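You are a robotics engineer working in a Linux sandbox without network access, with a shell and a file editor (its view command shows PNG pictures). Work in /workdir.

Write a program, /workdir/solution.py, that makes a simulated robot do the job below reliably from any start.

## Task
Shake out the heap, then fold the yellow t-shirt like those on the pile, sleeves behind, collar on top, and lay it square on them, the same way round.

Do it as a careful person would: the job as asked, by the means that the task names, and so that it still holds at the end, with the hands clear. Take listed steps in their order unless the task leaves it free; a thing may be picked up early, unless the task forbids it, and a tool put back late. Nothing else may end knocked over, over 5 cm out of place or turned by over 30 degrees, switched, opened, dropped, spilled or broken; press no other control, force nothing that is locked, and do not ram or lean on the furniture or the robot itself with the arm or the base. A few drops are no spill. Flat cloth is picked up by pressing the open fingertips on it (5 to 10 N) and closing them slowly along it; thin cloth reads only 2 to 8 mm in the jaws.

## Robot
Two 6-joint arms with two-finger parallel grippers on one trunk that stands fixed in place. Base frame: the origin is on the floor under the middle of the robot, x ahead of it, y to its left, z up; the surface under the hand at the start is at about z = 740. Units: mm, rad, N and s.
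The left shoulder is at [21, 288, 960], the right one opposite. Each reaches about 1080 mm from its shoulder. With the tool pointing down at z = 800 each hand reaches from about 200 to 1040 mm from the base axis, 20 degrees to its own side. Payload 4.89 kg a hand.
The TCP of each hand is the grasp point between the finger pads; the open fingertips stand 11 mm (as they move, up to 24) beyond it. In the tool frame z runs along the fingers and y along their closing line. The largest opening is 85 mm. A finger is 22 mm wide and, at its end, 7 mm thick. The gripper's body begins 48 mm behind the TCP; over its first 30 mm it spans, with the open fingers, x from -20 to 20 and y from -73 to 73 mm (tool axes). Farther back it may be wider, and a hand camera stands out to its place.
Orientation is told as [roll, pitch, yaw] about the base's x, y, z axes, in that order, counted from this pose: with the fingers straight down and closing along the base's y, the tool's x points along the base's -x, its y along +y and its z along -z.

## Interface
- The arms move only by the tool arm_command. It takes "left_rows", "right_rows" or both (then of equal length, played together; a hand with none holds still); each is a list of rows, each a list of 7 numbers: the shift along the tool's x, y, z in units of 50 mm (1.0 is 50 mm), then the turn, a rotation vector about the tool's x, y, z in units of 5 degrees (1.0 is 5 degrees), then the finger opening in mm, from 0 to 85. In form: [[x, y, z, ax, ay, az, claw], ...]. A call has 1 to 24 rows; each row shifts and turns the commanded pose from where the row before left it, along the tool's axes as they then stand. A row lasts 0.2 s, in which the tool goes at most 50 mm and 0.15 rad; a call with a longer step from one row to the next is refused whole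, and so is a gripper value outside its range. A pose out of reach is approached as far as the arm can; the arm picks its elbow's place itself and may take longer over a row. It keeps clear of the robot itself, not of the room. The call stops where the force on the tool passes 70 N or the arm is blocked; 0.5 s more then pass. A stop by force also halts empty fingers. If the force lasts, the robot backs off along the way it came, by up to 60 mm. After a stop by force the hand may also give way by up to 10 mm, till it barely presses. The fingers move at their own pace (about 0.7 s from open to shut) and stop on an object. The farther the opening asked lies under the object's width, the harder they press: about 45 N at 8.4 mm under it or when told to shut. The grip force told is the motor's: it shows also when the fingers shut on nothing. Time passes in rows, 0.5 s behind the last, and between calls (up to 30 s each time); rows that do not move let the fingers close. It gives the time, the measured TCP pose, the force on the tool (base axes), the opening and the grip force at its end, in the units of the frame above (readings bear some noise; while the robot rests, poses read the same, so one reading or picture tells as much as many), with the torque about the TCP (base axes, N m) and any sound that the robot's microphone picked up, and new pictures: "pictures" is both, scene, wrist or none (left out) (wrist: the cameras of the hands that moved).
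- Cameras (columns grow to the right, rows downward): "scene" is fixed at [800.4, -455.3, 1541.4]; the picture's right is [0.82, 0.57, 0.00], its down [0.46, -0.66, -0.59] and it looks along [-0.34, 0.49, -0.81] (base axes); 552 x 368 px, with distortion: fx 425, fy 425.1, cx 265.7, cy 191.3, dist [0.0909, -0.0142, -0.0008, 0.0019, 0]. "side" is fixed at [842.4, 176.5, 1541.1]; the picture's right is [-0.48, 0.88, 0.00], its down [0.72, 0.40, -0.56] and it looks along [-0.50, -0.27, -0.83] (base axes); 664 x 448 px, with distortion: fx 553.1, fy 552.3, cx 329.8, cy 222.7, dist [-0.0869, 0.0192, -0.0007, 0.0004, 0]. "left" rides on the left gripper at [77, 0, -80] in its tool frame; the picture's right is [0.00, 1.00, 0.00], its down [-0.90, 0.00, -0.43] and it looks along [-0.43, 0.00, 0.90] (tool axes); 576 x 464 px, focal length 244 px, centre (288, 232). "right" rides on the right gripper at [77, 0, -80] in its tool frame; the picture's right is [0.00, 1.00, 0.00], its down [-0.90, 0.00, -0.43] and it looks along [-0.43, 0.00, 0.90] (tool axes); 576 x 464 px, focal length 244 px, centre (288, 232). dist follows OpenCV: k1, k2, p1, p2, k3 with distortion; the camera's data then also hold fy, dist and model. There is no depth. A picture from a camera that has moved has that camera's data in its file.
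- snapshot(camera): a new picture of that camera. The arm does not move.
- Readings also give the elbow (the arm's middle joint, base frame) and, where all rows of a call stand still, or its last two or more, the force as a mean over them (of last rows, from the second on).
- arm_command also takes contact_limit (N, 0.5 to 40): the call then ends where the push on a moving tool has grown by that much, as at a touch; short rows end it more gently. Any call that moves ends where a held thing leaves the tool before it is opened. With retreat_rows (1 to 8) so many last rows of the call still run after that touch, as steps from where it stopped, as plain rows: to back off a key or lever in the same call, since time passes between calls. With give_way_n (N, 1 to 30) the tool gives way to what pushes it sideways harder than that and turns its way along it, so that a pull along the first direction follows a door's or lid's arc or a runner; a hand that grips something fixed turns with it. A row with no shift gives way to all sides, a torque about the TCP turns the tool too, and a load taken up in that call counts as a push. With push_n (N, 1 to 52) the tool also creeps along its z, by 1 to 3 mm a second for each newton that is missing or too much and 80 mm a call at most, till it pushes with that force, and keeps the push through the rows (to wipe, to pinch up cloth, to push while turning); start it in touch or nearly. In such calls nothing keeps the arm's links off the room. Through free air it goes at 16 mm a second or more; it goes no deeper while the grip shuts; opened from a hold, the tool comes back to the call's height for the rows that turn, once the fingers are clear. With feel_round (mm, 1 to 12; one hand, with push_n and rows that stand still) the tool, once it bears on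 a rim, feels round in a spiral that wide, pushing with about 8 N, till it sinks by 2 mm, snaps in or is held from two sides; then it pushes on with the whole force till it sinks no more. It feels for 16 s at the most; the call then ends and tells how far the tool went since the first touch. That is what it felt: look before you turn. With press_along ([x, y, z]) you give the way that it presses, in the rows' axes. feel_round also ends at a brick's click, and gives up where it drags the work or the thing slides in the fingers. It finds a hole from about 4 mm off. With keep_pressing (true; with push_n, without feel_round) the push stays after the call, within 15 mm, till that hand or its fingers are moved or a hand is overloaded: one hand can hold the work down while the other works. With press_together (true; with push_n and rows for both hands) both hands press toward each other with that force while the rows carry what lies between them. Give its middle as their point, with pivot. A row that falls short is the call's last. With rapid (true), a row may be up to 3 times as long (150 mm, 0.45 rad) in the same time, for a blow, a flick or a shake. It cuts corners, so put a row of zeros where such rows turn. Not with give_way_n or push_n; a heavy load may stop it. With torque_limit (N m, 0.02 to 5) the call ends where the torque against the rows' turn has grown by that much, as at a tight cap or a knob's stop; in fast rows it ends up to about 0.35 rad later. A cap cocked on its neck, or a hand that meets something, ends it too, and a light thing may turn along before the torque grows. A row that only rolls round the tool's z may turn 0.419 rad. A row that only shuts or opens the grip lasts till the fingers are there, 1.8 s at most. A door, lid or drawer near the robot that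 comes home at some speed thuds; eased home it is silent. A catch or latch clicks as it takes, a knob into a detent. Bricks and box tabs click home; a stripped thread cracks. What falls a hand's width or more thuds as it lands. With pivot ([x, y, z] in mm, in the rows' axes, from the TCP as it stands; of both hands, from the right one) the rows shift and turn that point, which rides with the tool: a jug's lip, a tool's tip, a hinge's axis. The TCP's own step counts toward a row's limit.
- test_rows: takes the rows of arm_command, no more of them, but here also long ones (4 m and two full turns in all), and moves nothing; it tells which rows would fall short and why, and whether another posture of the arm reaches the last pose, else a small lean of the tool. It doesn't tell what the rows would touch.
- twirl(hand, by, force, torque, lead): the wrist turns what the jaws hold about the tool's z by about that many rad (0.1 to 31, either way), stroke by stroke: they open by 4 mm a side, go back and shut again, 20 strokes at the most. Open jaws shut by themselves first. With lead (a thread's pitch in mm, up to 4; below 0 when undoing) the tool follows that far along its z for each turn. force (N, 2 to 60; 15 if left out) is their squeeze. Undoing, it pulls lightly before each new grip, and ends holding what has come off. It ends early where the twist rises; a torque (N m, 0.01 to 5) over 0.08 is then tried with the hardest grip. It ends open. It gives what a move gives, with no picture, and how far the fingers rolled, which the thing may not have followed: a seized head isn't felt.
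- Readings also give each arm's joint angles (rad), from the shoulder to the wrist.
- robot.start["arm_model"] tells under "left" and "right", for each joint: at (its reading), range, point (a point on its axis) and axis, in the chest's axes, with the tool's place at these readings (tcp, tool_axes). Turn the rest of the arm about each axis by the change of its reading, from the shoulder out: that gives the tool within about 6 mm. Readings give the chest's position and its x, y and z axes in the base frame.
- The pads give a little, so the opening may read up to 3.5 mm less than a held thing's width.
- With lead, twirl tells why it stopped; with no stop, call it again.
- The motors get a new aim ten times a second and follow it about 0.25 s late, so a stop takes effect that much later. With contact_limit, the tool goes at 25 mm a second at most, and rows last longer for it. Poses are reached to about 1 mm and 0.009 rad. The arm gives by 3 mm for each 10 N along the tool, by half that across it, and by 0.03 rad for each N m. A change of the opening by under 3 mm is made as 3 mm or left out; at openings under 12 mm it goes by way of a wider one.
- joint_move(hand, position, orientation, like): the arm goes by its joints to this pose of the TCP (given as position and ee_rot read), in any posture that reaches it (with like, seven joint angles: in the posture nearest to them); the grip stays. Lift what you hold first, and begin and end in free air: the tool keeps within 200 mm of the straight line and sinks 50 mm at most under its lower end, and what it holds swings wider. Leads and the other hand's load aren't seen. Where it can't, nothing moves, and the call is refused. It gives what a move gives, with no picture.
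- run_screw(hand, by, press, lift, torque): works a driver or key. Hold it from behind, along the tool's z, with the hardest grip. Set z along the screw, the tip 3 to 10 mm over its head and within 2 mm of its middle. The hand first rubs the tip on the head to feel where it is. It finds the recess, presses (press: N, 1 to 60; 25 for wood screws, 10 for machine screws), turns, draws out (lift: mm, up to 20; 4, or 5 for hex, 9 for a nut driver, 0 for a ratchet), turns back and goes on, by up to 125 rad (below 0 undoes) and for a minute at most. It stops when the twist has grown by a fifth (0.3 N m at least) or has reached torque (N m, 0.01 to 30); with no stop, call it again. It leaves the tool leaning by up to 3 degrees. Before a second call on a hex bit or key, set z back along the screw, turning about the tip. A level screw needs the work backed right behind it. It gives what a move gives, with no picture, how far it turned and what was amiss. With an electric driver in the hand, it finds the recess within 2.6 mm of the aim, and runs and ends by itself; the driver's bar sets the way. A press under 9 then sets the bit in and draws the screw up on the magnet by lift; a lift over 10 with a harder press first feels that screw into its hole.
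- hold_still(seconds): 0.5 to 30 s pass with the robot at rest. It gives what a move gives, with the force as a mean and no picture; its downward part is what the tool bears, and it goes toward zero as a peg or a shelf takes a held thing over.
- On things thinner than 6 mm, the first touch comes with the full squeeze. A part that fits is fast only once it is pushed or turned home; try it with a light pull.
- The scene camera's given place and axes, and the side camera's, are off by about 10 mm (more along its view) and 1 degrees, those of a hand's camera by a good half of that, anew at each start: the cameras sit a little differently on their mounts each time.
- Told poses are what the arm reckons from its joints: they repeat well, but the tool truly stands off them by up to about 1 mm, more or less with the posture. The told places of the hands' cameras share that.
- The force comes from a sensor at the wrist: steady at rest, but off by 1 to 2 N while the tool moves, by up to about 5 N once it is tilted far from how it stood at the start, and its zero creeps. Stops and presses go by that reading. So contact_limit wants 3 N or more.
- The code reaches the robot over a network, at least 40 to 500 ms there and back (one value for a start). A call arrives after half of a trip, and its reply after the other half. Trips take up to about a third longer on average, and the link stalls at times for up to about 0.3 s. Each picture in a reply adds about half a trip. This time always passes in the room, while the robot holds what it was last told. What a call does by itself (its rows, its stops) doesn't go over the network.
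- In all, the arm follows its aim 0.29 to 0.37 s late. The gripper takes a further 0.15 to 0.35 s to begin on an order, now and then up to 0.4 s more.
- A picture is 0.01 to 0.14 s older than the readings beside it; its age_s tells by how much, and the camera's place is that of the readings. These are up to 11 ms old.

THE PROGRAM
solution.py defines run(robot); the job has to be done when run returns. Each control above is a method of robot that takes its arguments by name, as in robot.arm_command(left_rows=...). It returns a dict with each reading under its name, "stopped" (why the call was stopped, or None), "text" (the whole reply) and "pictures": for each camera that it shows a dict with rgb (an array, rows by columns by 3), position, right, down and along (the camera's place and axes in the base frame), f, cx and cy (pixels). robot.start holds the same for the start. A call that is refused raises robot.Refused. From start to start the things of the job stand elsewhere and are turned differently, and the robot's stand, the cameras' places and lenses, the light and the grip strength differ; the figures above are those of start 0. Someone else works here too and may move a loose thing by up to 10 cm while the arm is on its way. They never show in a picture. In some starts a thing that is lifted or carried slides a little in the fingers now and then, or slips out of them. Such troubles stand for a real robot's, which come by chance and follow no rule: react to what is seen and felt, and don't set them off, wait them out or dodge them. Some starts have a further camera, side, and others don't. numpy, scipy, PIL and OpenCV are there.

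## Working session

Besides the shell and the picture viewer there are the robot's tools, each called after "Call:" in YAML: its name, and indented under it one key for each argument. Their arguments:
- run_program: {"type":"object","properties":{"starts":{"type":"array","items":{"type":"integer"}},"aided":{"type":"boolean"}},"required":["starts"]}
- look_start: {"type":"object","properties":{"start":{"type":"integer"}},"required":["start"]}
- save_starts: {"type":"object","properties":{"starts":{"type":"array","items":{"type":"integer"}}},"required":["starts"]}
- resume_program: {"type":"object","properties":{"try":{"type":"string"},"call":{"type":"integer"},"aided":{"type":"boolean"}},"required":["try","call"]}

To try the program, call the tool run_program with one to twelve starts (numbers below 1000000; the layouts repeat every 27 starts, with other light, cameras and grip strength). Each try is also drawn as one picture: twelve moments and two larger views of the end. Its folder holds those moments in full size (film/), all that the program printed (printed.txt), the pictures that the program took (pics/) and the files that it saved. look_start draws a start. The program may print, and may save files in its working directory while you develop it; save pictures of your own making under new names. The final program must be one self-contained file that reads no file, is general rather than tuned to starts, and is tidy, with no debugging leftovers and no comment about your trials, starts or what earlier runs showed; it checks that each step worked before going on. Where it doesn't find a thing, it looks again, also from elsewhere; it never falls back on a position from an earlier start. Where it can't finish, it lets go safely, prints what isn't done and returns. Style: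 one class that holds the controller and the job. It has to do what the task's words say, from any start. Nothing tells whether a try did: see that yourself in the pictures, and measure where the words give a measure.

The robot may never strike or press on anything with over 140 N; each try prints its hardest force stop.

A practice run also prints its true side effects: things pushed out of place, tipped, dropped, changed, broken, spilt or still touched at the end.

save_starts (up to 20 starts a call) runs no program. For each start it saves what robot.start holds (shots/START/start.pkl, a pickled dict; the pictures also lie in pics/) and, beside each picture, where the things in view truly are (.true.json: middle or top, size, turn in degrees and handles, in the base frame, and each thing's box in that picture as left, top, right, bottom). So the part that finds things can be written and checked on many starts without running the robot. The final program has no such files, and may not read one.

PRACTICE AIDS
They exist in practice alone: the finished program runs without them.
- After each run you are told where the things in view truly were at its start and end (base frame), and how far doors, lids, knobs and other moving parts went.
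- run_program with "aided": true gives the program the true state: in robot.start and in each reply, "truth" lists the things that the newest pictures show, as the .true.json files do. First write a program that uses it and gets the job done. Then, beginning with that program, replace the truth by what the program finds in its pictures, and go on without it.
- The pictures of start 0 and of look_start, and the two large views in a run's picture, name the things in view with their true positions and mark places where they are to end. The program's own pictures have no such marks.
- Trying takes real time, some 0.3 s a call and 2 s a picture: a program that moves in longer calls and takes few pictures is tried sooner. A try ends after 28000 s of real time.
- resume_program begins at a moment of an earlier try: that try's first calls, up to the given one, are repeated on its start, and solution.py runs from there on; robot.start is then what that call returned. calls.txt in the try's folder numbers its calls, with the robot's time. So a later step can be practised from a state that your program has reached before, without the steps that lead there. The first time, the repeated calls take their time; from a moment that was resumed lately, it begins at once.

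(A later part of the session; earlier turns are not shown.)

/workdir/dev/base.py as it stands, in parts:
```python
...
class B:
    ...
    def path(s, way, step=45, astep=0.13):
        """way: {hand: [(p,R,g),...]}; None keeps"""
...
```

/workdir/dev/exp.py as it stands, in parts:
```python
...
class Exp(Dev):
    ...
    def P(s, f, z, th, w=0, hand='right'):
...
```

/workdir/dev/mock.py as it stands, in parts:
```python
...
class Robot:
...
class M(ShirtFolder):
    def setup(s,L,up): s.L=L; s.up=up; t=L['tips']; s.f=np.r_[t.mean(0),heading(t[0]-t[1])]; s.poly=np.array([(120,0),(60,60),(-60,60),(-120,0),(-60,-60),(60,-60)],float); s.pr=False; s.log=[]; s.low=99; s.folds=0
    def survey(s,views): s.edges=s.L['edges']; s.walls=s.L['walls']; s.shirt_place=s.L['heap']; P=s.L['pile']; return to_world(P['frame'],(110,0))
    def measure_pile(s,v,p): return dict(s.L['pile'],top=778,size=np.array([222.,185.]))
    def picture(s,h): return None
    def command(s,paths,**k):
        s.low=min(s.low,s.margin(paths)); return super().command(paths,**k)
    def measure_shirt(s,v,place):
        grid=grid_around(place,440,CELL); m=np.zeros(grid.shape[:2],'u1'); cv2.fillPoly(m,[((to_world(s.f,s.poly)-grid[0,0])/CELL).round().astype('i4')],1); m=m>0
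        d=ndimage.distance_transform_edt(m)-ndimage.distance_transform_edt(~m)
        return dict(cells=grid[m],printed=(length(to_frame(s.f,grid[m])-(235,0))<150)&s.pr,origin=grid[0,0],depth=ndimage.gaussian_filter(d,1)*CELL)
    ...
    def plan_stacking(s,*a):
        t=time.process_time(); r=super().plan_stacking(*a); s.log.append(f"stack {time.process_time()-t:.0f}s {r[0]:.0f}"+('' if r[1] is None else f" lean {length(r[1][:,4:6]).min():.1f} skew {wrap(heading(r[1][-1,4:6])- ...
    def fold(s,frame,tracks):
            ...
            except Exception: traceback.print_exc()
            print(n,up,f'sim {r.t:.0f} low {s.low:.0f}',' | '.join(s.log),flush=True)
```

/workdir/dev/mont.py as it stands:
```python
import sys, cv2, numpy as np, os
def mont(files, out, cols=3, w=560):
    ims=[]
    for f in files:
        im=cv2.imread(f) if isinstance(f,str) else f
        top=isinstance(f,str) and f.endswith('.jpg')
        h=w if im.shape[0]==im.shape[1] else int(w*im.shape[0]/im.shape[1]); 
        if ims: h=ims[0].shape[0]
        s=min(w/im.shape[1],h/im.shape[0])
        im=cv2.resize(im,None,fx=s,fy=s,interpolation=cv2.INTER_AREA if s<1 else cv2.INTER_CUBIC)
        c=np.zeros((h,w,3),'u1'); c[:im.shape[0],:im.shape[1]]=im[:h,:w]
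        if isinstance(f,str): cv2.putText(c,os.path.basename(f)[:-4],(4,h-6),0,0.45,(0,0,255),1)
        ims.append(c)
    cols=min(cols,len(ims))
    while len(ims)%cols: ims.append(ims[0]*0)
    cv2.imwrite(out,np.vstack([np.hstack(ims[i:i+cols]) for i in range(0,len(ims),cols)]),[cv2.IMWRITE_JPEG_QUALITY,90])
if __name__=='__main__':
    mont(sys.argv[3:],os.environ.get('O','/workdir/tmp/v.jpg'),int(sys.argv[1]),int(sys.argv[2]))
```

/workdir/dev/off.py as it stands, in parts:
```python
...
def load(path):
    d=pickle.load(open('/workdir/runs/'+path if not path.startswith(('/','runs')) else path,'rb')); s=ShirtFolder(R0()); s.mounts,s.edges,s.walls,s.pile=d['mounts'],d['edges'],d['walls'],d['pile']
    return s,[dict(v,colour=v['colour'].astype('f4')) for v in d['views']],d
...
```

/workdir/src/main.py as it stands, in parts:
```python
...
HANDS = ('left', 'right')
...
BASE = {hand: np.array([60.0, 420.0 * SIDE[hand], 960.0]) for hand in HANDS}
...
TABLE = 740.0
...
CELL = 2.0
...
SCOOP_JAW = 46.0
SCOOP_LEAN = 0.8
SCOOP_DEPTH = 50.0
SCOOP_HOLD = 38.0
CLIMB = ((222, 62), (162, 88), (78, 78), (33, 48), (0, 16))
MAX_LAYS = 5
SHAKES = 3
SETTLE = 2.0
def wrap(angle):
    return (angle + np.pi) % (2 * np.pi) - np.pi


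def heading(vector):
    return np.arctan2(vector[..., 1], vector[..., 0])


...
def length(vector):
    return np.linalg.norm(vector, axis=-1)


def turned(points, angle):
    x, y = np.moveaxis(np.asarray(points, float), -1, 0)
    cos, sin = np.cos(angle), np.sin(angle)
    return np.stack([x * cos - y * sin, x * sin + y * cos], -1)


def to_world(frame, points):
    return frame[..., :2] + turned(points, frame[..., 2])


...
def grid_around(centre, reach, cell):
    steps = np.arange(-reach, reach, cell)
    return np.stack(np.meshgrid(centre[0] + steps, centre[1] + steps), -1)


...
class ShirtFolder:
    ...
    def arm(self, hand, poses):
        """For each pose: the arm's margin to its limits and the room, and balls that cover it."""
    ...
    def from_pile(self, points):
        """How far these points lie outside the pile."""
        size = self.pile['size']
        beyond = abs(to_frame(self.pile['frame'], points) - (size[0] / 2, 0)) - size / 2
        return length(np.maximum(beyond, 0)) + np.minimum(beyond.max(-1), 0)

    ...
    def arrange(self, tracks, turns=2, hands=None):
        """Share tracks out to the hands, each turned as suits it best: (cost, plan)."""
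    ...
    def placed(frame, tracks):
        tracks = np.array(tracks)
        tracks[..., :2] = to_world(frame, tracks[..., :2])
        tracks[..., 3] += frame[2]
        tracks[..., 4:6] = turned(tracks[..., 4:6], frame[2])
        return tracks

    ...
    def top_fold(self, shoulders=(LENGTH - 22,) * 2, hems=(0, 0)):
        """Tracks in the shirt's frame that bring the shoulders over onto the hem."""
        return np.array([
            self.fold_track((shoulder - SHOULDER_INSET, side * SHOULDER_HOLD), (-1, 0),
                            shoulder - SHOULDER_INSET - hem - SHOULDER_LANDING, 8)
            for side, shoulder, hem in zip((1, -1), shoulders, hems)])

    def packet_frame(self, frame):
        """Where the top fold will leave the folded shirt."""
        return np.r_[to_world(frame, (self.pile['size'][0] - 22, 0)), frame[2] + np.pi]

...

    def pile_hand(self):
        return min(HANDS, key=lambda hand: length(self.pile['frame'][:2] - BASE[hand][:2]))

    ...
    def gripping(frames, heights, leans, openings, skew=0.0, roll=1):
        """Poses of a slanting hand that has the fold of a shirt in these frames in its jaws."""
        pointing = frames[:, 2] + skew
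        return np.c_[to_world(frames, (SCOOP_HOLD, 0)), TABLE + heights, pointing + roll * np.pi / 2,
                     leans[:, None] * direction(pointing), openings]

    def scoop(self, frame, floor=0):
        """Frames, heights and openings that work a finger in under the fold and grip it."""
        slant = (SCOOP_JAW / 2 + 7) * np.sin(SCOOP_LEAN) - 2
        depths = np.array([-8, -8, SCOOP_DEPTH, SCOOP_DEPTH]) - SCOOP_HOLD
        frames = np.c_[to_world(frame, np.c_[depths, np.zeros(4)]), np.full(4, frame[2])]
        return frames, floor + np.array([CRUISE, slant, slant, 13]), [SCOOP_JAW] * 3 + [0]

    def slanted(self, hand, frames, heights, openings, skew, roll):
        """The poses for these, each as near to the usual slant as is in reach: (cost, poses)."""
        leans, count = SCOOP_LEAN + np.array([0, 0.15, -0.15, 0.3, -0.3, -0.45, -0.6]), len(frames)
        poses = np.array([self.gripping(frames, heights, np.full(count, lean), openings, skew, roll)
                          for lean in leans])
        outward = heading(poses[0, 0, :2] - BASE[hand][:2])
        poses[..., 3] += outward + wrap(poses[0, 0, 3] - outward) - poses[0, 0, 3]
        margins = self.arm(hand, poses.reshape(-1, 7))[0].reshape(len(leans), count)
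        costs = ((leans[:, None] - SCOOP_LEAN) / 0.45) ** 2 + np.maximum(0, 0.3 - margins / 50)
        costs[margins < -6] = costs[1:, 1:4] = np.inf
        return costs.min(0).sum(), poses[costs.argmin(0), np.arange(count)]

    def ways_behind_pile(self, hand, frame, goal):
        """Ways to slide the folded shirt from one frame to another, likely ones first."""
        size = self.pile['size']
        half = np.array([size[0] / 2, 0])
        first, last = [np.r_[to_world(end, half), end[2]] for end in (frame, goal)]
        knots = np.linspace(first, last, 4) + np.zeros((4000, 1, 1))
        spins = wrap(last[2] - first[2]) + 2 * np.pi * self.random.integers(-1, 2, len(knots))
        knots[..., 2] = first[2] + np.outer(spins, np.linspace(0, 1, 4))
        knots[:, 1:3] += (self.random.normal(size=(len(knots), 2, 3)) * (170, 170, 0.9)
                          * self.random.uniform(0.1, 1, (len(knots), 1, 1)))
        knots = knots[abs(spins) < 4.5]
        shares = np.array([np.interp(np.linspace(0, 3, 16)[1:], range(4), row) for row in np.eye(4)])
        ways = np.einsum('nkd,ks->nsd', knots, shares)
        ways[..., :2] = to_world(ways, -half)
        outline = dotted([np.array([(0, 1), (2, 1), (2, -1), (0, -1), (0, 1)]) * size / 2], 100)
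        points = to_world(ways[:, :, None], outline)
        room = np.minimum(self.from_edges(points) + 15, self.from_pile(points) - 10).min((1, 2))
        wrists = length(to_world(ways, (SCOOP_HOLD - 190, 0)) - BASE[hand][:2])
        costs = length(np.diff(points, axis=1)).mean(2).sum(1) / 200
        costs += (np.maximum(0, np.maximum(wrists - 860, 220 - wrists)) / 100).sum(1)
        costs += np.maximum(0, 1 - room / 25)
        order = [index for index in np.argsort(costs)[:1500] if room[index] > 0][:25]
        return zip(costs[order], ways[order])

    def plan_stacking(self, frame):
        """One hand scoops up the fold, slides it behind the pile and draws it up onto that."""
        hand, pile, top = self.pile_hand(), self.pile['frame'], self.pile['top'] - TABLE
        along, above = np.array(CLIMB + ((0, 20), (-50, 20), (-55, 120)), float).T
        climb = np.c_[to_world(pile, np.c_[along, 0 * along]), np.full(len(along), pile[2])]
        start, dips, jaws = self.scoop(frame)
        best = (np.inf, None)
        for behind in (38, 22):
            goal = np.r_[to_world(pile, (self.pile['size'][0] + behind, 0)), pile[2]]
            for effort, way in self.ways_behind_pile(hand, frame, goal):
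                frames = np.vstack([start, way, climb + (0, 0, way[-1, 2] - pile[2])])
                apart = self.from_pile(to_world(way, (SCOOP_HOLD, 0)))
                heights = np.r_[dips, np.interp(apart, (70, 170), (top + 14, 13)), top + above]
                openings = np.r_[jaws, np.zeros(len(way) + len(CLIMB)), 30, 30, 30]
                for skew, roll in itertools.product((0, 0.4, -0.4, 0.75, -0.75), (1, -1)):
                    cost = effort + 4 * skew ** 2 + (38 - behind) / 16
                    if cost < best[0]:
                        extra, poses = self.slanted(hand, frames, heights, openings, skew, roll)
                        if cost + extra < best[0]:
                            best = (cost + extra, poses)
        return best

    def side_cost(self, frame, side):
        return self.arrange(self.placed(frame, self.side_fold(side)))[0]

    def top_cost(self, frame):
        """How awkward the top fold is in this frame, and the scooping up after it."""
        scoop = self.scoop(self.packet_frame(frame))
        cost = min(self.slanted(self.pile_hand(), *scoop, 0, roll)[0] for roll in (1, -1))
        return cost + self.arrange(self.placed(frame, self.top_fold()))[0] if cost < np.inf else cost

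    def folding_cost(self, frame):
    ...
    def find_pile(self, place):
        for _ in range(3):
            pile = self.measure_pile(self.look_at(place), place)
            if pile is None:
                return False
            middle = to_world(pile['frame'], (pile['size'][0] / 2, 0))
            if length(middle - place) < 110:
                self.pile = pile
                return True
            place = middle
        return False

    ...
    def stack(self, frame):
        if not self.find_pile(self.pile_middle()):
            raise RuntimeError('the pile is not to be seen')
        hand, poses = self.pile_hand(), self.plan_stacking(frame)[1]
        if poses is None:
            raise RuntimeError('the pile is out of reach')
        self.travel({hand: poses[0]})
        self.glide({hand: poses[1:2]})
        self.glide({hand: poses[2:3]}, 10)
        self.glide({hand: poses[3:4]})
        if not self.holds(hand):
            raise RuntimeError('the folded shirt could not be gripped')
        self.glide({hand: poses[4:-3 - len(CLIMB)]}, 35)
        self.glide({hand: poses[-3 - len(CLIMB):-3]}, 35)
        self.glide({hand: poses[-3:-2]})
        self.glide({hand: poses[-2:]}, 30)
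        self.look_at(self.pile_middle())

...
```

```bash
cd /workdir; cat > tmp/d1.py <<'E'
import sys; sys.path[:0]=['/workdir/dev']
from mock import *
np.set_printoptions(precision=2,suppress=True,linewidth=200)
LS=pickle.load(open('/workdir/dev/layouts.pkl','rb'))
D=np.array([(a,b) for a in np.arange(-0.4,1.25,0.1) for b in np.arange(-0.6,0.61,0.1)])
for n in (0,1,7,12,13,24,2,9,21,4,15,19):
    L=LS[n]; r=Robot(n); s=M(r); s.setup(L,True); s.survey(0); s.pile=s.measure_pile(0,0)
    pile,top=s.pile['frame'],s.pile['top']-TABLE
    along, above = np.array(((260,14),)+CLIMB + ((-45, 20),), float).T
    climb = np.c_[to_world(pile, np.c_[along, 0 * along]), np.full(len(along), pile[2])]
    for hand in HANDS:
      res=[]
      for skew in (0,0.4,-0.4,0.75,-0.75,1.1,-1.1):
        for roll in (1,-1):
            poses=np.array([s.gripping(climb,top+above,np.zeros(len(climb)),np.zeros(len(climb)),skew,roll) for l in D])
            poses[...,4:6]=turned(D,pile[2]+skew)[:,None]
            outward = heading(poses[0, 0, :2] - BASE[hand][:2])
            poses[..., 3] += outward + wrap(poses[0, 0, 3] - outward) - poses[0, 0, 3]
            m=s.arm(hand,poses.reshape(-1,7))[0].reshape(len(D),-1)
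            c=((D[:,:1]-0.8)/0.45)**2+(D[:,1:]/0.3)**2+0*m; c[m<-4]=np.inf
            res.append((c.min(0).sum()+4*skew**2,skew,roll,D[c.argmin(0)]))
      res.sort(key=lambda r:r[0])
      for b in res[:2]:
        if b[0]<np.inf: print(n,hand,round(b[0],1),b[1],b[2],b[3].round(1).tolist())
E
OMP_NUM_THREADS=1 python3 tmp/d1.py
```

```text
0 right 10.0 1.1 -1 [[0.8, -0.0], [0.8, -0.0], [0.8, -0.0], [0.8, 0.1], [0.6, 0.2], [0.5, 0.3], [0.3, 0.4]]
0 right 10.2 -1.1 1 [[0.8, -0.0], [0.8, -0.0], [0.8, -0.0], [0.8, -0.1], [0.5, -0.2], [0.8, -0.4], [1.2, -0.4]]
1 right 3.5 0.75 -1 [[0.8, -0.0], [0.8, -0.0], [0.8, -0.0], [0.8, -0.0], [0.7, -0.0], [0.6, 0.1], [0.5, 0.2]]
1 right 3.5 0.4 -1 [[0.8, -0.0], [0.8, -0.0], [0.8, -0.0], [0.8, -0.0], [0.6, 0.1], [0.5, 0.2], [0.3, 0.2]]
7 left 0.6 0 -1 [[0.8, -0.2], [0.8, -0.1], [0.9, -0.0], [0.8, -0.0], [0.8, -0.0], [0.8, -0.0], [0.8, -0.0]]
7 left 0.6 -0.4 1 [[0.8, -0.0], [0.8, -0.0], [0.8, -0.0], [0.8, -0.0], [0.8, -0.0], [0.8, -0.0], [0.8, -0.0]]
7 right 3.8 0.75 -1 [[0.8, -0.0], [0.8, -0.0], [0.8, -0.0], [0.8, -0.0], [0.8, 0.1], [0.8, 0.2], [0.8, 0.3]]
7 right 4.8 1.1 -1 [[0.8, -0.0], [0.8, -0.0], [0.8, -0.0], [0.8, -0.0], [0.8, -0.0], [0.8, -0.0], [0.8, -0.0]]
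12 right 4.7 0.75 -1 [[0.8, -0.0], [0.8, -0.0], [0.8, -0.0], [0.8, -0.0], [0.7, 0.1], [0.6, 0.2], [0.3, 0.2]]
12 right 5.3 1.1 -1 [[0.8, -0.0], [0.8, -0.0], [0.8, -0.0], [0.8, -0.0], [0.8, -0.0], [0.8, -0.0], [0.8, 0.2]]
13 left 4.3 0.75 1 [[0.8, -0.0], [0.8, -0.0], [0.8, -0.0], [0.8, -0.0], [0.8, -0.0], [0.6, 0.1], [0.4, 0.3]]
13 left 4.9 0.4 -1 [[0.8, -0.0], [0.8, -0.0], [0.8, -0.0], [0.8, -0.0], [0.7, 0.1], [0.4, -0.0], [-0.0, 0.1]]
13 right 5.9 -1.1 -1 [[0.8, -0.0], [0.8, -0.0], [0.8, -0.0], [0.8, -0.0], [0.8, -0.0], [0.7, -0.1], [0.5, -0.2]]
13 right 6.2 -0.75 1 [[0.8, -0.0], [0.8, -0.0], [0.8, -0.0], [0.8, -0.0], [0.6, -0.1], [0.5, -0.2], [0.2, -0.3]]
24 right 1.9 0.4 -1 [[0.8, -0.0], [0.8, -0.0], [0.8, -0.0], [0.8, -0.0], [0.8, 0.1], [0.6, 0.1], [0.5, 0.2]]
24 right 2.4 0.75 -1 [[0.8, -0.0], [0.8, -0.0], [0.8, -0.0], [0.8, -0.0], [0.8, -0.0], [0.8, -0.0], [0.7, 0.1]]
2 left 0.8 -0.4 1 [[0.8, -0.0], [0.8, -0.0], [0.8, -0.0], [0.8, -0.0], [0.8, -0.0], [0.8, -0.0], [0.8, -0.1]]
2 left 0.8 -0.4 -1 [[0.8, -0.0], [0.8, -0.0], [0.8, -0.0], [0.8, -0.0], [0.8, -0.0], [0.8, -0.0], [0.8, -0.1]]
9 left 1.2 -0.4 -1 [[0.8, -0.0], [0.8, -0.0], [0.8, -0.0], [0.8, -0.0], [0.8, -0.0], [0.8, -0.1], [0.8, -0.2]]
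9 left 2.2 -0.75 1 [[0.8, -0.0], [0.8, -0.0], [0.8, -0.0], [0.8, -0.0], [0.8, -0.0], [0.8, -0.0], [0.8, -0.0]]
21 left 2.2 -0.4 -1 [[0.8, -0.0], [0.8, -0.0], [0.8, -0.0], [0.8, -0.0], [0.8, -0.1], [0.8, -0.2], [0.7, -0.3]]
21 left 2.4 -0.75 1 [[0.8, -0.0], [0.8, -0.0], [0.8, -0.0], [0.8, -0.0], [0.8, -0.0], [0.8, -0.0], [0.8, -0.1]]
4 right 0.1 0 1 [[0.8, -0.1], [0.8, -0.0], [0.8, -0.0], [0.8, -0.0], [0.8, -0.0], [0.8, -0.0], [0.8, -0.0]]
4 right 0.1 0 -1 [[0.8, -0.1], [0.8, -0.0], [0.8, -0.0], [0.8, -0.0], [0.8, -0.0], [0.8, -0.0], [0.8, -0.0]]
15 right 0.0 0 1 [[0.8, -0.0], [0.8, -0.0], [0.8, -0.0], [0.8, -0.0], [0.8, -0.0], [0.8, -0.0], [0.8, -0.0]]
15 right 0.0 0 -1 [[0.8, -0.0], [0.8, -0.0], [0.8, -0.0], [0.8, -0.0], [0.8, -0.0], [0.8, -0.0], [0.8, -0.0]]
19 right 0.0 0 -1 [[0.8, -0.0], [0.8, -0.0], [0.8, -0.0], [0.8, -0.0], [0.8, -0.0], [0.8, -0.0], [0.8, -0.0]]
19 right 0.6 -0.4 1 [[0.8, -0.0], [0.8, -0.0], [0.8, -0.0], [0.8, -0.0], [0.8, -0.0], [0.8, -0.0], [0.8, -0.0]]
```

```bash
cd /workdir; python3 - <<'E'
import re
s=open('src/main.py').read()
a=s.index("    def pile_hand(self):"); b=s.index("    def scoop(self, frame, floor=0):")
s=s[:a]+s[b:]
a=s.index("    def slanted(self"); b=s.index("    def ways_behind_pile")
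s=s[:a]+'''    def slanted(self, grip, frames, heights, openings):
        """Poses with the shirt's fold in the jaws, as near the usual slant as is in reach."""
        hand, skew, roll = grip
        pointing = frames[:, 2] + skew
        yaws = pointing + roll * np.pi / 2
        outward = heading(frames[0, :2] - BASE[hand][:2])
        yaws += outward + wrap(yaws[0] - outward) - yaws[0]
        poses = np.c_[to_world(frames, (SCOOP_HOLD, 0)), TABLE + heights, yaws, 0 * frames[:, :2],
                      openings]
        costs = np.full(len(frames), np.inf)
        for slants in (SLANTS[:1], SLANTS):
            todo = np.flatnonzero(costs > 0)
            trials = np.tile(poses[todo], (len(slants), 1, 1))
            trials[..., 4:6] = turned(slants[:, None], pointing[todo])
            margins = self.arm(hand, trials.reshape(-1, 7))[0].reshape(len(slants), -1)
            extra = (((slants - SLANTS[0]) / (0.45, 0.3)) ** 2).sum(1)[:, None]
            extra = np.where(trials[..., 6] == SCOOP_JAW, 20, 1) * extra
            extra = np.where(margins < -6, np.inf, extra + np.maximum(0, 0.2 - margins / 30))
            costs[todo], poses[todo] = extra.min(0), trials[extra.argmin(0), range(len(todo))]
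            if not costs.any():
                break
        return costs.sum(), poses

    def climb(self):
        """Frames, heights and openings that draw the folded shirt onto the pile and leave it."""
        along, above = np.array(CLIMB + ((0, 20), (-50, 20), (-55, 120)), float).T
        pile = self.pile['frame']
        frames = np.c_[to_world(pile, np.c_[along, 0 * along]), np.full(len(along), pile[2])]
        return frames, self.pile['top'] - TABLE + above, np.r_[np.zeros(len(CLIMB)), 30, 30, 30]

    def stacking_grips(self):
        """The grips (hand, skew, roll) that reach the pile, with their costs, best first."""
        grips = itertools.product(HANDS, (0, 0.4, -0.4, 0.75, -0.75, 1.1, -1.1), (1, -1))
        costs = sorted((self.slanted(grip, *self.climb())[0] + 4 * grip[1] ** 2, grip)
                       for grip in grips)
        return [(cost, grip) for cost, grip in costs[:10] if cost < costs[0][0] + 5]

'''+s[b:]
a=s.index("    def plan_stacking(self"); b=s.index("    def side_cost")
s=s[:a]+'''    def plan_stacking(self, frame):
        """One hand scoops up the fold, slides it behind the pile and draws it up onto that."""
        pile, top = self.pile['frame'], self.pile['top'] - TABLE
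        start, end = self.scoop(frame), self.climb()
        grips = [(cost + self.slanted(grip, *start)[0], grip) for cost, grip in self.stacking_grips()]
        best = (np.inf, None)
        for hand, behind in itertools.product({grip[0] for _, grip in grips}, (38, 22)):
            goal = np.r_[to_world(pile, (self.pile['size'][0] + behind, 0)), pile[2]]
            for effort, way in self.ways_behind_pile(hand, frame, goal):
                frames = np.vstack([start[0], way, end[0] + (0, 0, way[-1, 2] - pile[2])])
                apart = self.from_pile(to_world(way, (SCOOP_HOLD, 0)))
                heights = np.r_[start[1], np.interp(apart, (70, 170), (top + 14, 13)), end[1]]
                openings = np.r_[start[2], np.zeros(len(way)), end[2]]
                effort += (38 - behind) / 16
                for least, grip in grips:
                    if grip[0] == hand and effort + least < best[0]:
                        cost, poses = self.slanted(grip, frames, heights, openings)
                        cost += effort + 4 * grip[1] ** 2
                        if cost < best[0]:
                            best = (cost, {hand: poses})
        return best

'''+s[b:]
s=s.replace("""        scoop = self.scoop(self.packet_frame(frame))
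        cost = min(self.slanted(self.pile_hand(), *scoop, 0, roll)[0] for roll in (1, -1))
        return cost + self.arrange(self.placed(frame, self.top_fold()))[0] if cost < np.inf else cost
""","""        cost = self.arrange(self.placed(frame, self.top_fold()))[0]
        if cost == np.inf:
            return cost
        scoop, best = self.scoop(self.packet_frame(frame)), np.inf
        for extra, grip in self.pile['grips']:
            extra -= self.pile['grips'][0][0]
            if extra < best:
                best = min(best, extra + self.slanted(grip, *scoop)[0])
        return cost + best
""")
s=s.replace("for cost, grip in self.stacking_grips()]","for cost, grip in self.pile['grips']]")
s=s.replace("""                self.pile = pile
                return True""","""                self.pile = pile
                pile['grips'] = self.stacking_grips()
                return True""")
s=s.replace("""        hand, poses = self.pile_hand(), self.plan_stacking(frame)[1]
        if poses is None:
            raise RuntimeError('the pile is out of reach')
""","""        plan = self.plan_stacking(frame)[1]
        if plan is None:
            raise RuntimeError('the pile is out of reach')
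        (hand, poses), = plan.items()
""")
s=s.replace("SCOOP_HOLD = 38.0\n","""SCOOP_HOLD = 38.0
SLANTS = np.array([(SCOOP_LEAN + more, aside) for more in (0, 0.15, 0.3, -0.15, -0.3, -0.45, -0.6)
                   for aside in (0, 0.12, -0.12, 0.25, -0.25, 0.4, -0.4)])
""")
open('src/main.py','w').write(s)
m=open('dev/mock.py').read()
m=m.replace("""('' if r[1] is None else f" lean {length(r[1][:,4:6]).min():.1f} skew {wrap(heading(r[1][-1,4:6])-s.pile['frame'][2]):.1f}")""","""''.join(f" {h} lean {length(p[:,4:6]).min():.1f} skew {wrap(heading(p[0,4:6])-a[0][2]):.1f}" for h,p in (r[1] or {}).items())""")
m=m.replace("""    def command(s,paths,**k):
""","""    def draw(s,path):
        im=np.full((700,700,3),255,'u1'); P=lambda p: np.round(np.c_[350-np.array(p,float).reshape(-1,2)[:,1]/3,600-np.array(p,float).reshape(-1,2)[:,0]/3]).astype('i4')
        E=s.edges; cs=[np.linalg.solve(E[[k,k-1],:2],E[[k,k-1],2]) for k in range(4)]; cv2.polylines(im,[P(cs)],True,(0,0,0))
        for h in HANDS:
            for r in (5,300,900): cv2.circle(im,tuple(P(BASE[h][:2])[0].tolist()),r//3,(200,200,200))
        z=s.pile['size']; cv2.fillPoly(im,[P(to_world(s.pile['frame'],np.array([(0,1),(2,1),(2.3,0),(2,-1),(0,-1)])*z/2))],(255,150,100))
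        for i,q in enumerate(s.hist): cv2.polylines(im,[P(q)],True,[(0,0,255),(0,150,0),(255,0,0),(0,150,200),(200,0,200)][i%5],1+(i==len(s.hist)-1))
        if getattr(s,'way',None) is not None: cv2.polylines(im,[P(s.way)],False,(0,0,0),2)
        cv2.putText(im,path,(5,20),0,0.6,(0,0,0),1); cv2.imwrite('/workdir/tmp/'+path+'.png',im)
    def command(s,paths,**k):
""")
m=m.replace("        grid=grid_around(place,440,CELL); m=","        s.hist.append(to_world(s.f,s.poly)); grid=grid_around(place,440,CELL); m=").replace("s.folds=0\n","s.folds=0; s.hist=[]\n",1)
m=m.replace("r=super().plan_stacking(*a);","r=super().plan_stacking(*a); s.way=r[1] and list(r[1].values())[0][:,:2];")
m=m.replace("            print(n,up,","            s.draw(f'm{n:02d}{\"FT\"[up]}'); print(n,up,")
open('dev/mock.py','w').write(m)
E
export OMP_NUM_THREADS=1; (python3 dev/mock.py 0 13 7 12 1 19 > tmp/m1.txt 2>&1 &) ; python3 dev/mock.py 4 2 9 21 15 20 > tmp/m2.txt 2>&1; sleep 10; cat tmp/m1.txt tmp/m2.txt
```

```text
Not done: the pile is out of reach
0 True sim 160 low 9 2c 2s 0 (510,-350,80) | 2HF 7s 5 (785,-150,180) | f0 | f1 | f2 | stack 1s inf
Not done: the pile is out of reach
0 False sim 162 low 6 2c 2s 0 (510,-350,80) | 2HF 7s 5 (760,-150,180) | f0 | f1 | f2 | stack 1s inf
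13 True sim 201 low -7 2c 3s 1 (485,425,270) | 2HF 7s 7 (385,250,350) | f0 | f2 | f3 | stack 0s 8 left lean 0.5 skew 1.1
13 False sim 191 low -7 2c 3s 1 (485,425,270) | 2HF 7s 7 (685,-75,100) | f0 | f0 | f5 | stack 0s 8 left lean 0.5 skew 1.1
7 True sim 184 low 9 2c 2s 1 (560,150,260) | 2HF 6s 2 (785,-25,180) | f0 | f0 | f2 | stack 0s 3 left lean 0.8 skew -0.4
7 False sim 184 low 9 2c 2s 1 (560,150,260) | 2HF 6s 2 (785,-25,180) | f0 | f0 | f2 | stack 0s 3 left lean 0.8 skew -0.4
12 True sim 194 low 5 2c 1s 0 (510,-350,80) | 2HF 7s 4 (385,-175,0) | f0 | f0 | f3 | stack 0s 9 right lean 0.7 skew 1.1
12 False sim 198 low 3 2c 2s 0 (510,-350,80) | 2HF 7s 5 (385,-225,10) | f0 | f0 | f3 | stack 0s 9 right lean 0.7 skew 1.1
1 True sim 193 low 2 2c 2s 0 (560,-325,100) | 2HF 7s 3 (360,-75,350) | f0 | f0 | f2 | stack 0s 9 right lean 0.4 skew 0.8
1 False sim 193 low 2 2c 2s 0 (560,-325,100) | 2HF 6s 3 (435,-175,10) | f0 | f0 | f2 | stack 0s 8 right lean 0.4 skew 0.8
Not done: a fold is out of reach
19 True sim 119 low 12 2c 3s 11 (810,-325,110) | 2HF 8s 20 (860,0,230) | f1 | finf
Not done: a fold is out of reach
19 False sim 117 low 10 2c 3s 11 (810,-325,110) | 2HF 8s 20 (860,0,230) | f1 | finf
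4 True sim 216 low -4 2c 5s 12 (860,-25,220) | 2HF 4s 20 (560,-150,10) | f2 | f4 | slide0 3s (485,-195,47) | f3 | stack 0s 6 right lean 0.8 skew 0.0
Not done: a fold is out of reach
4 False sim 116 low 1 2c 4s 12 (860,-25,220) | 2HF 3s 20 (860,50,230) | f0 | finf
Not done: a fold is out of reach
2 True sim 118 low 10 2c 1s 12 (785,400,170) | 2HF 5s 25 (810,325,160) | f5 | finf
2 False sim 211 low -0 2c 1s 12 (785,400,170) | 2HF 4s 25 (385,375,0) | f0 | slide-1 1s (385,253,-1) | f1 | f4 | stack 0s 6 left lean 0.8 skew -0.4
9 True sim 231 low 5 2c 1s 5 (510,500,270) | 2HF 7s 18 (760,325,170) | f1 | slide1 1s (712,306,189) | f2 | slide0 3s (730,253,159) | f2 | stack 0s 5 left lean 0.8 skew -0.8
Not done: the way is not clear
9 False sim 153 low -13 2c 1s 5 (510,500,270) | 2HF 6s 18 (310,300,10) | f0 | f1 | slide0 3s (361,405,-21)
Not done: a fold is out of reach
21 True sim 119 low 6 2c 1s 7 (560,500,270) | 2HF 7s 21 (735,300,150) | f4 | finf
Not done: a fold is out of reach
21 False sim 122 low 6 2c 1s 7 (560,500,270) | 2HF 7s 22 (735,300,150) | f4 | finf
15 True sim 192 low 6 2c 2s 11 (885,-100,190) | 2HF 3s 10 (710,-300,100) | f0 | f1 | f7 | stack 0s 4 right lean 0.8 skew 0.0
15 False sim 186 low 6 2c 2s 11 (885,-100,190) | 2HF 3s 10 (710,50,260) | f0 | f3 | f5 | stack 0s 4 right lean 0.8 skew 0.0
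20 True sim 195 low 10 2c 2s 12 (835,-25,210) | 2HF 4s 8 (485,-150,10) | f0 | f0 | f3 | stack 0s 5 right lean 0.8 skew -0.4
20 False sim 188 low 2 2c 2s 12 (835,-25,210) | 2HF 3s 9 (710,75,260) | f0 | f0 | f5 | stack 0s 3 right lean 0.8 skew 0.0
```

```bash
cd /workdir; python3 dev/mont.py 4 440 tmp/m00T.png tmp/m19T.png tmp/m04F.png tmp/m02T.png tmp/m21T.png tmp/m09F.png tmp/m09T.png tmp/m15T.png
```

```text
(no output)
```

View /workdir/tmp/v.jpg

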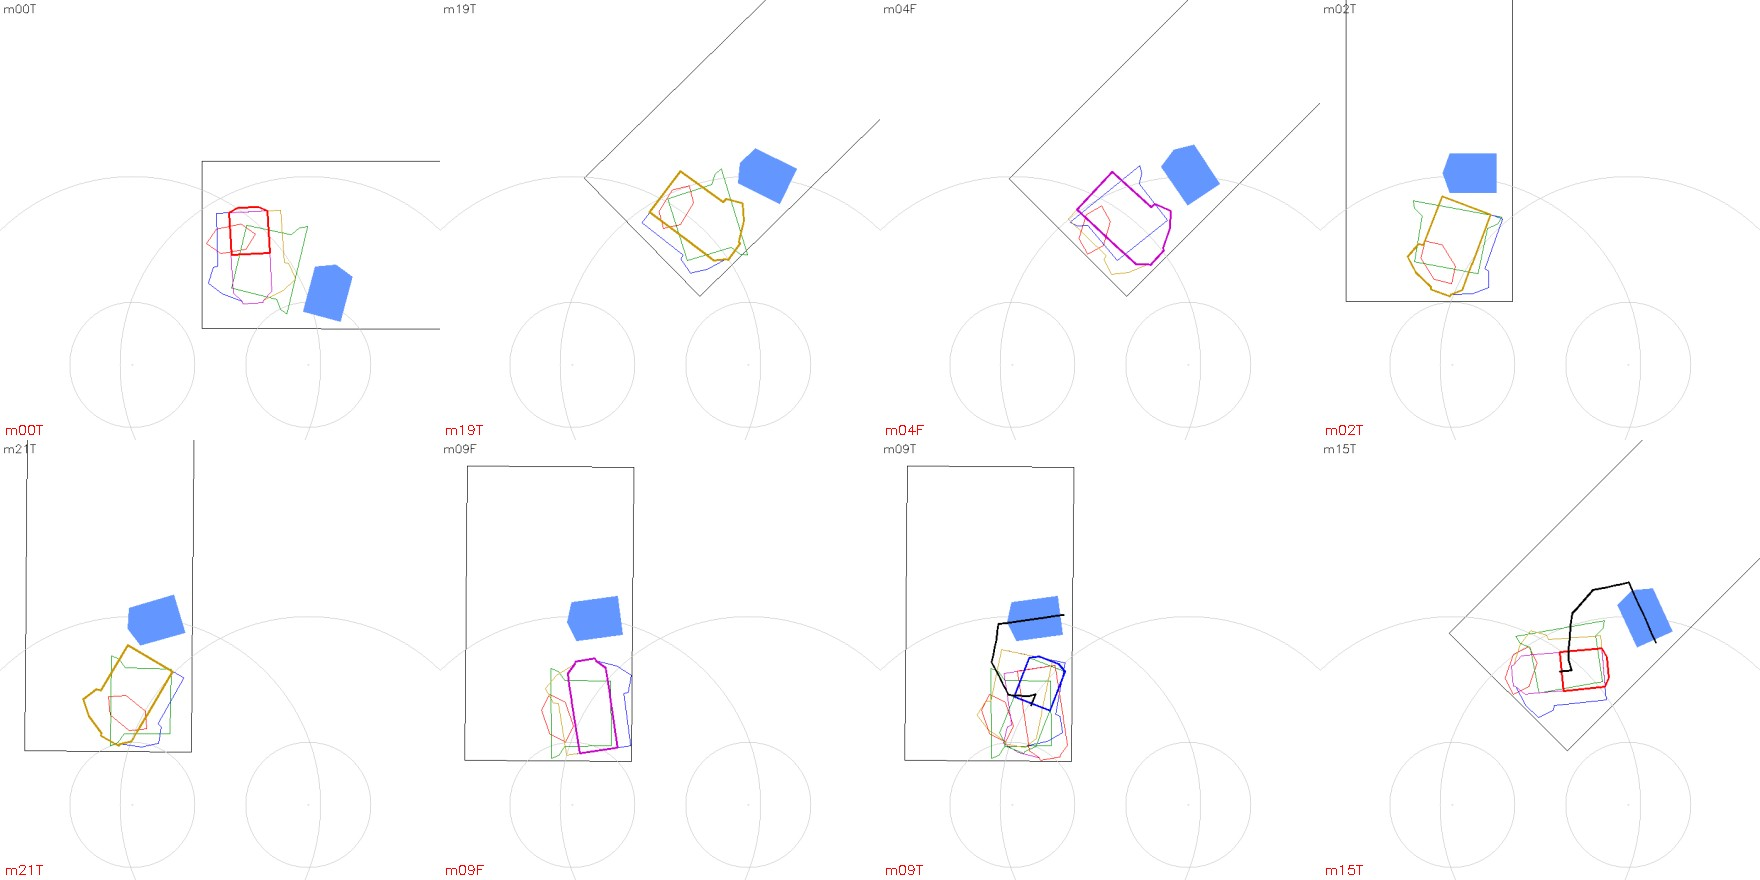

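```bash
cd /workdir; for s in 327 328 335 336; do ls runs/010_start$s/v*.jpg | tr '\n' ' '; echo; done; python3 dev/mont.py 6 300 $(for s in 327 328 335 336; do ls runs/010_start$s/v*.jpg | tail -6; done)
```

```text
runs/010_start327/v01.jpg runs/010_start327/v02.jpg runs/010_start327/v03.jpg runs/010_start327/v04.jpg runs/010_start327/v05.jpg runs/010_start327/v06.jpg runs/010_start327/v07.jpg runs/010_start327/v08.jpg runs/010_start327/v09.jpg runs/010_start327/v10.jpg runs/010_start327/v11.jpg runs/010_start327/v12.jpg runs/010_start327/v13.jpg runs/010_start327/v14.jpg 
runs/010_start328/v01.jpg runs/010_start328/v02.jpg runs/010_start328/v03.jpg runs/010_start328/v04.jpg runs/010_start328/v05.jpg runs/010_start328/v06.jpg runs/010_start328/v07.jpg runs/010_start328/v08.jpg runs/010_start328/v09.jpg runs/010_start328/v10.jpg runs/010_start328/v11.jpg runs/010_start328/v12.jpg runs/010_start328/v13.jpg 
runs/010_start335/v01.jpg runs/010_start335/v02.jpg runs/010_start335/v03.jpg runs/010_start335/v04.jpg runs/010_start335/v05.jpg runs/010_start335/v06.jpg runs/010_start335/v07.jpg runs/010_start335/v08.jpg runs/010_start335/v09.jpg runs/010_start335/v10.jpg runs/010_start335/v11.jpg runs/010_start335/v12.jpg runs/010_start335/v13.jpg runs/010_start335/v14.jpg runs/010_start335/v15.jpg runs/010_start335/v16.jpg runs/010_start335/v17.jpg 
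runs/010_start336/v01.jpg runs/010_start336/v02.jpg 
```

View /workdir/tmp/v.jpg

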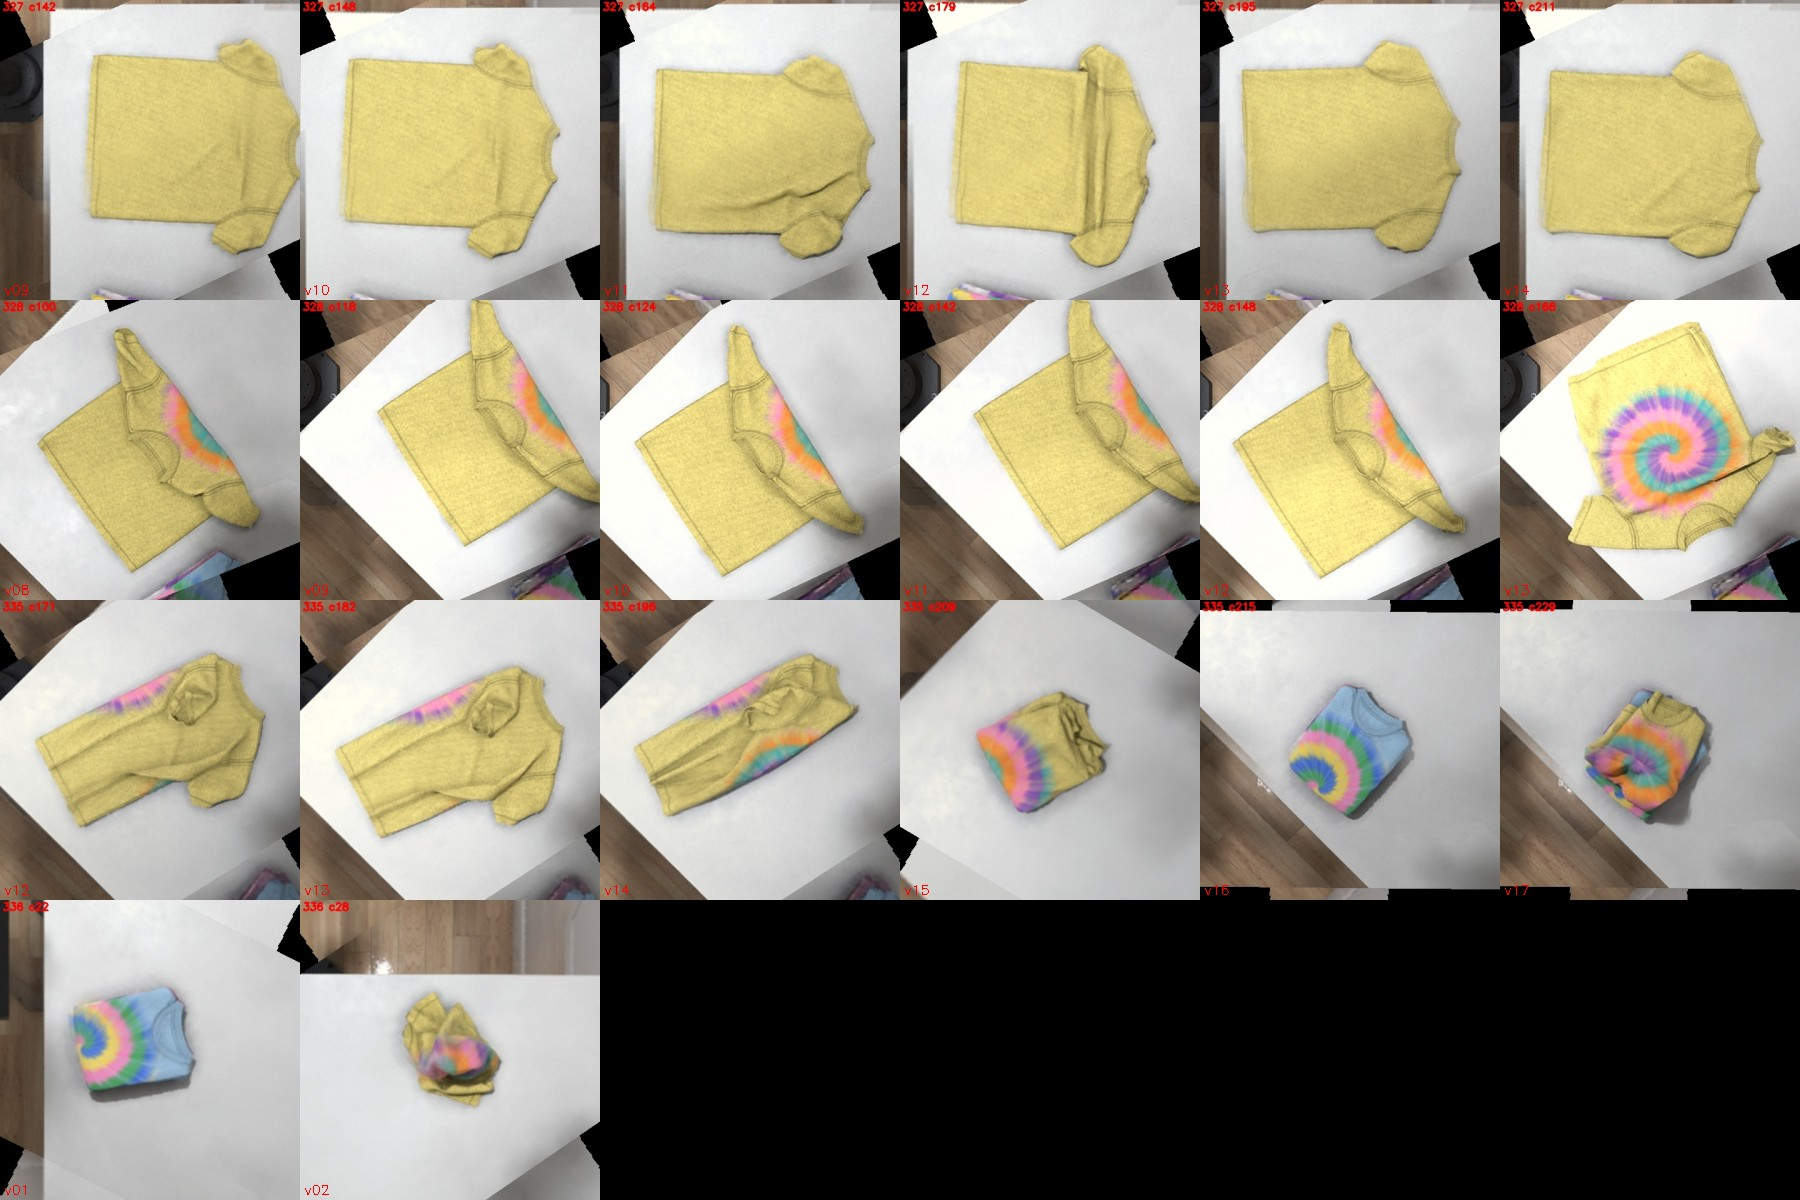

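```bash
cd /workdir; cat > tmp/d1.py <<'E'
import sys; sys.path[:0]=['/workdir/dev']
from mock import *
np.set_printoptions(precision=2,suppress=True,linewidth=200)
LS=pickle.load(open('/workdir/dev/layouts.pkl','rb'))
for n in (0,1,12,13):
    L=LS[n]; r=Robot(n); s=M(r); s.setup(L,True); s.survey(0); s.pile=s.measure_pile(0,0)
    print(n,[(round(c,1),g) for c,g in s.stacking_grips()], s.slanted(('right',1.1,-1),*s.climb()))
E
OMP_NUM_THREADS=1 python3 tmp/d1.py
```

```text
0 [(np.float64(2.5), ('left', -0.4, -1)), (np.float64(2.9), ('left', -0.4, 1)), (np.float64(3.0), ('left', -0.75, -1)), (np.float64(3.4), ('left', -0.75, 1)), (np.float64(5.4), ('left', -1.1, -1)), (np.float64(5.6), ('left', -1.1, 1))] (np.float64(11.15548510320945), array([[ 541.59, -551.79,  840.  ,   -0.73,    0.54,    0.59,    0.  ],
       [ 483.64, -536.25,  866.  ,   -0.73,    0.54,    0.59,    0.  ],
       [ 402.51, -514.48,  856.  ,   -0.73,    0.35,    0.56,    0.  ],
       [ 359.05, -502.82,  826.  ,   -0.73,    0.25,    0.65,    0.  ],
       [ 327.18, -494.27,  794.  ,   -0.73,    0.05,    0.43,    0.  ],
       [ 327.18, -494.27,  798.  ,   -0.73,    0.05,    0.43,   30.  ],
       [ 278.89, -481.31,  798.  ,   -0.73,   -0.06,    0.53,   30.  ],
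       [ 274.06, -480.01,  898.  ,   -0.73,   -0.16,    0.42,   30.  ]]))
1 [(np.float64(5.4), ('right', 0.75, -1)), (np.float64(5.5), ('right', 1.1, -1)), (np.float64(7.3), ('right', 0.4, -1)), (np.float64(10.0), ('right', -1.1, -1)), (np.float64(10.0), ('right', -1.1, 1))] (np.float64(0.664735108019251), array([[ 630.74, -588.27,  840.  ,   -0.55,    0.42,    0.68,    0.  ],
       [ 570.94, -583.39,  866.  ,   -0.55,    0.42,    0.68,    0.  ],
       [ 487.22, -576.55,  856.  ,   -0.55,    0.42,    0.68,    0.  ],
       [ 442.36, -572.89,  826.  ,   -0.55,    0.42,    0.68,    0.  ],
       [ 409.47, -570.21,  794.  ,   -0.55,    0.42,    0.68,    0.  ],
       [ 409.47, -570.21,  798.  ,   -0.55,    0.42,    0.68,   30.  ],
       [ 359.64, -566.14,  798.  ,   -0.55,    0.24,    0.62,   30.  ],
       [ 354.66, -565.73,  898.  ,   -0.55,    0.24,    0.62,   30.  ]]))
12 [(np.float64(6.6), ('right', 1.1, -1)), (np.float64(6.6), ('right', 1.1, 1)), (np.float64(8.4), ('right', 0.75, -1))] (np.float64(1.7316029831928816), array([[ 560.76, -570.84,  840.  ,   -0.29,    0.23,    0.77,    0.  ],
       [ 501.75, -581.68,  866.  ,   -0.29,    0.23,    0.77,    0.  ],
       [ 419.13, -596.85,  856.  ,   -0.29,    0.23,    0.77,    0.  ],
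       [ 374.87, -604.98,  826.  ,   -0.29,    0.23,    0.77,    0.  ],
       [ 342.41, -610.94,  794.  ,   -0.29,    0.19,    0.62,    0.  ],
       [ 342.41, -610.94,  798.  ,   -0.29,    0.19,    0.62,   30.  ],
       [ 293.24, -619.98,  798.  ,   -0.29,   -0.01,    0.84,   30.  ],
       [ 288.32, -620.88,  898.  ,   -0.29,   -0.01,    0.84,   30.  ]]))
13 [(np.float64(6.2), ('left', 1.1, 1)), (np.float64(6.7), ('left', 0.75, 1)), (np.float64(7.5), ('left', 1.1, -1)), (np.float64(7.7), ('left', 0.75, -1)), (np.float64(7.7), ('right', -1.1, -1)), (np.float64(8.1), ('left', -1.1, -1)), (np.float64(8.8), ('right', -1.1, 1)), (np.float64(9.2), ('left', -1.1, 1)), (np.float64(9.6), ('left', -0.75, -1)), (np.float64(10.1), ('left', -0.75, 1))] (np.float64(11.556986815672195), array([[ 489.42,  -80.68,  840.  ,   -0.39,    0.3 ,    0.74,    0.  ],
       [ 429.62,  -85.56,  866.  ,   -0.39,    0.3 ,    0.74,    0.  ],
       [ 345.9 ,  -92.4 ,  856.  ,   -0.39,    0.08,    0.51,    0.  ],
       [ 301.05,  -96.06,  826.  ,   -0.39,    0.02,    0.37,    0.  ],
       [ 268.16,  -98.74,  794.  ,   -0.39,    0.08,    0.19,    0.  ],
       [ 268.16,  -98.74,  798.  ,   -0.39,    0.08,    0.19,   30.  ],
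       [ 218.32, -102.81,  798.  ,   -0.39,   -0.29,    0.34,   30.  ],
       [ 213.34, -103.22,  898.  ,   -0.39,   -0.16,    0.28,   30.  ]]))
```

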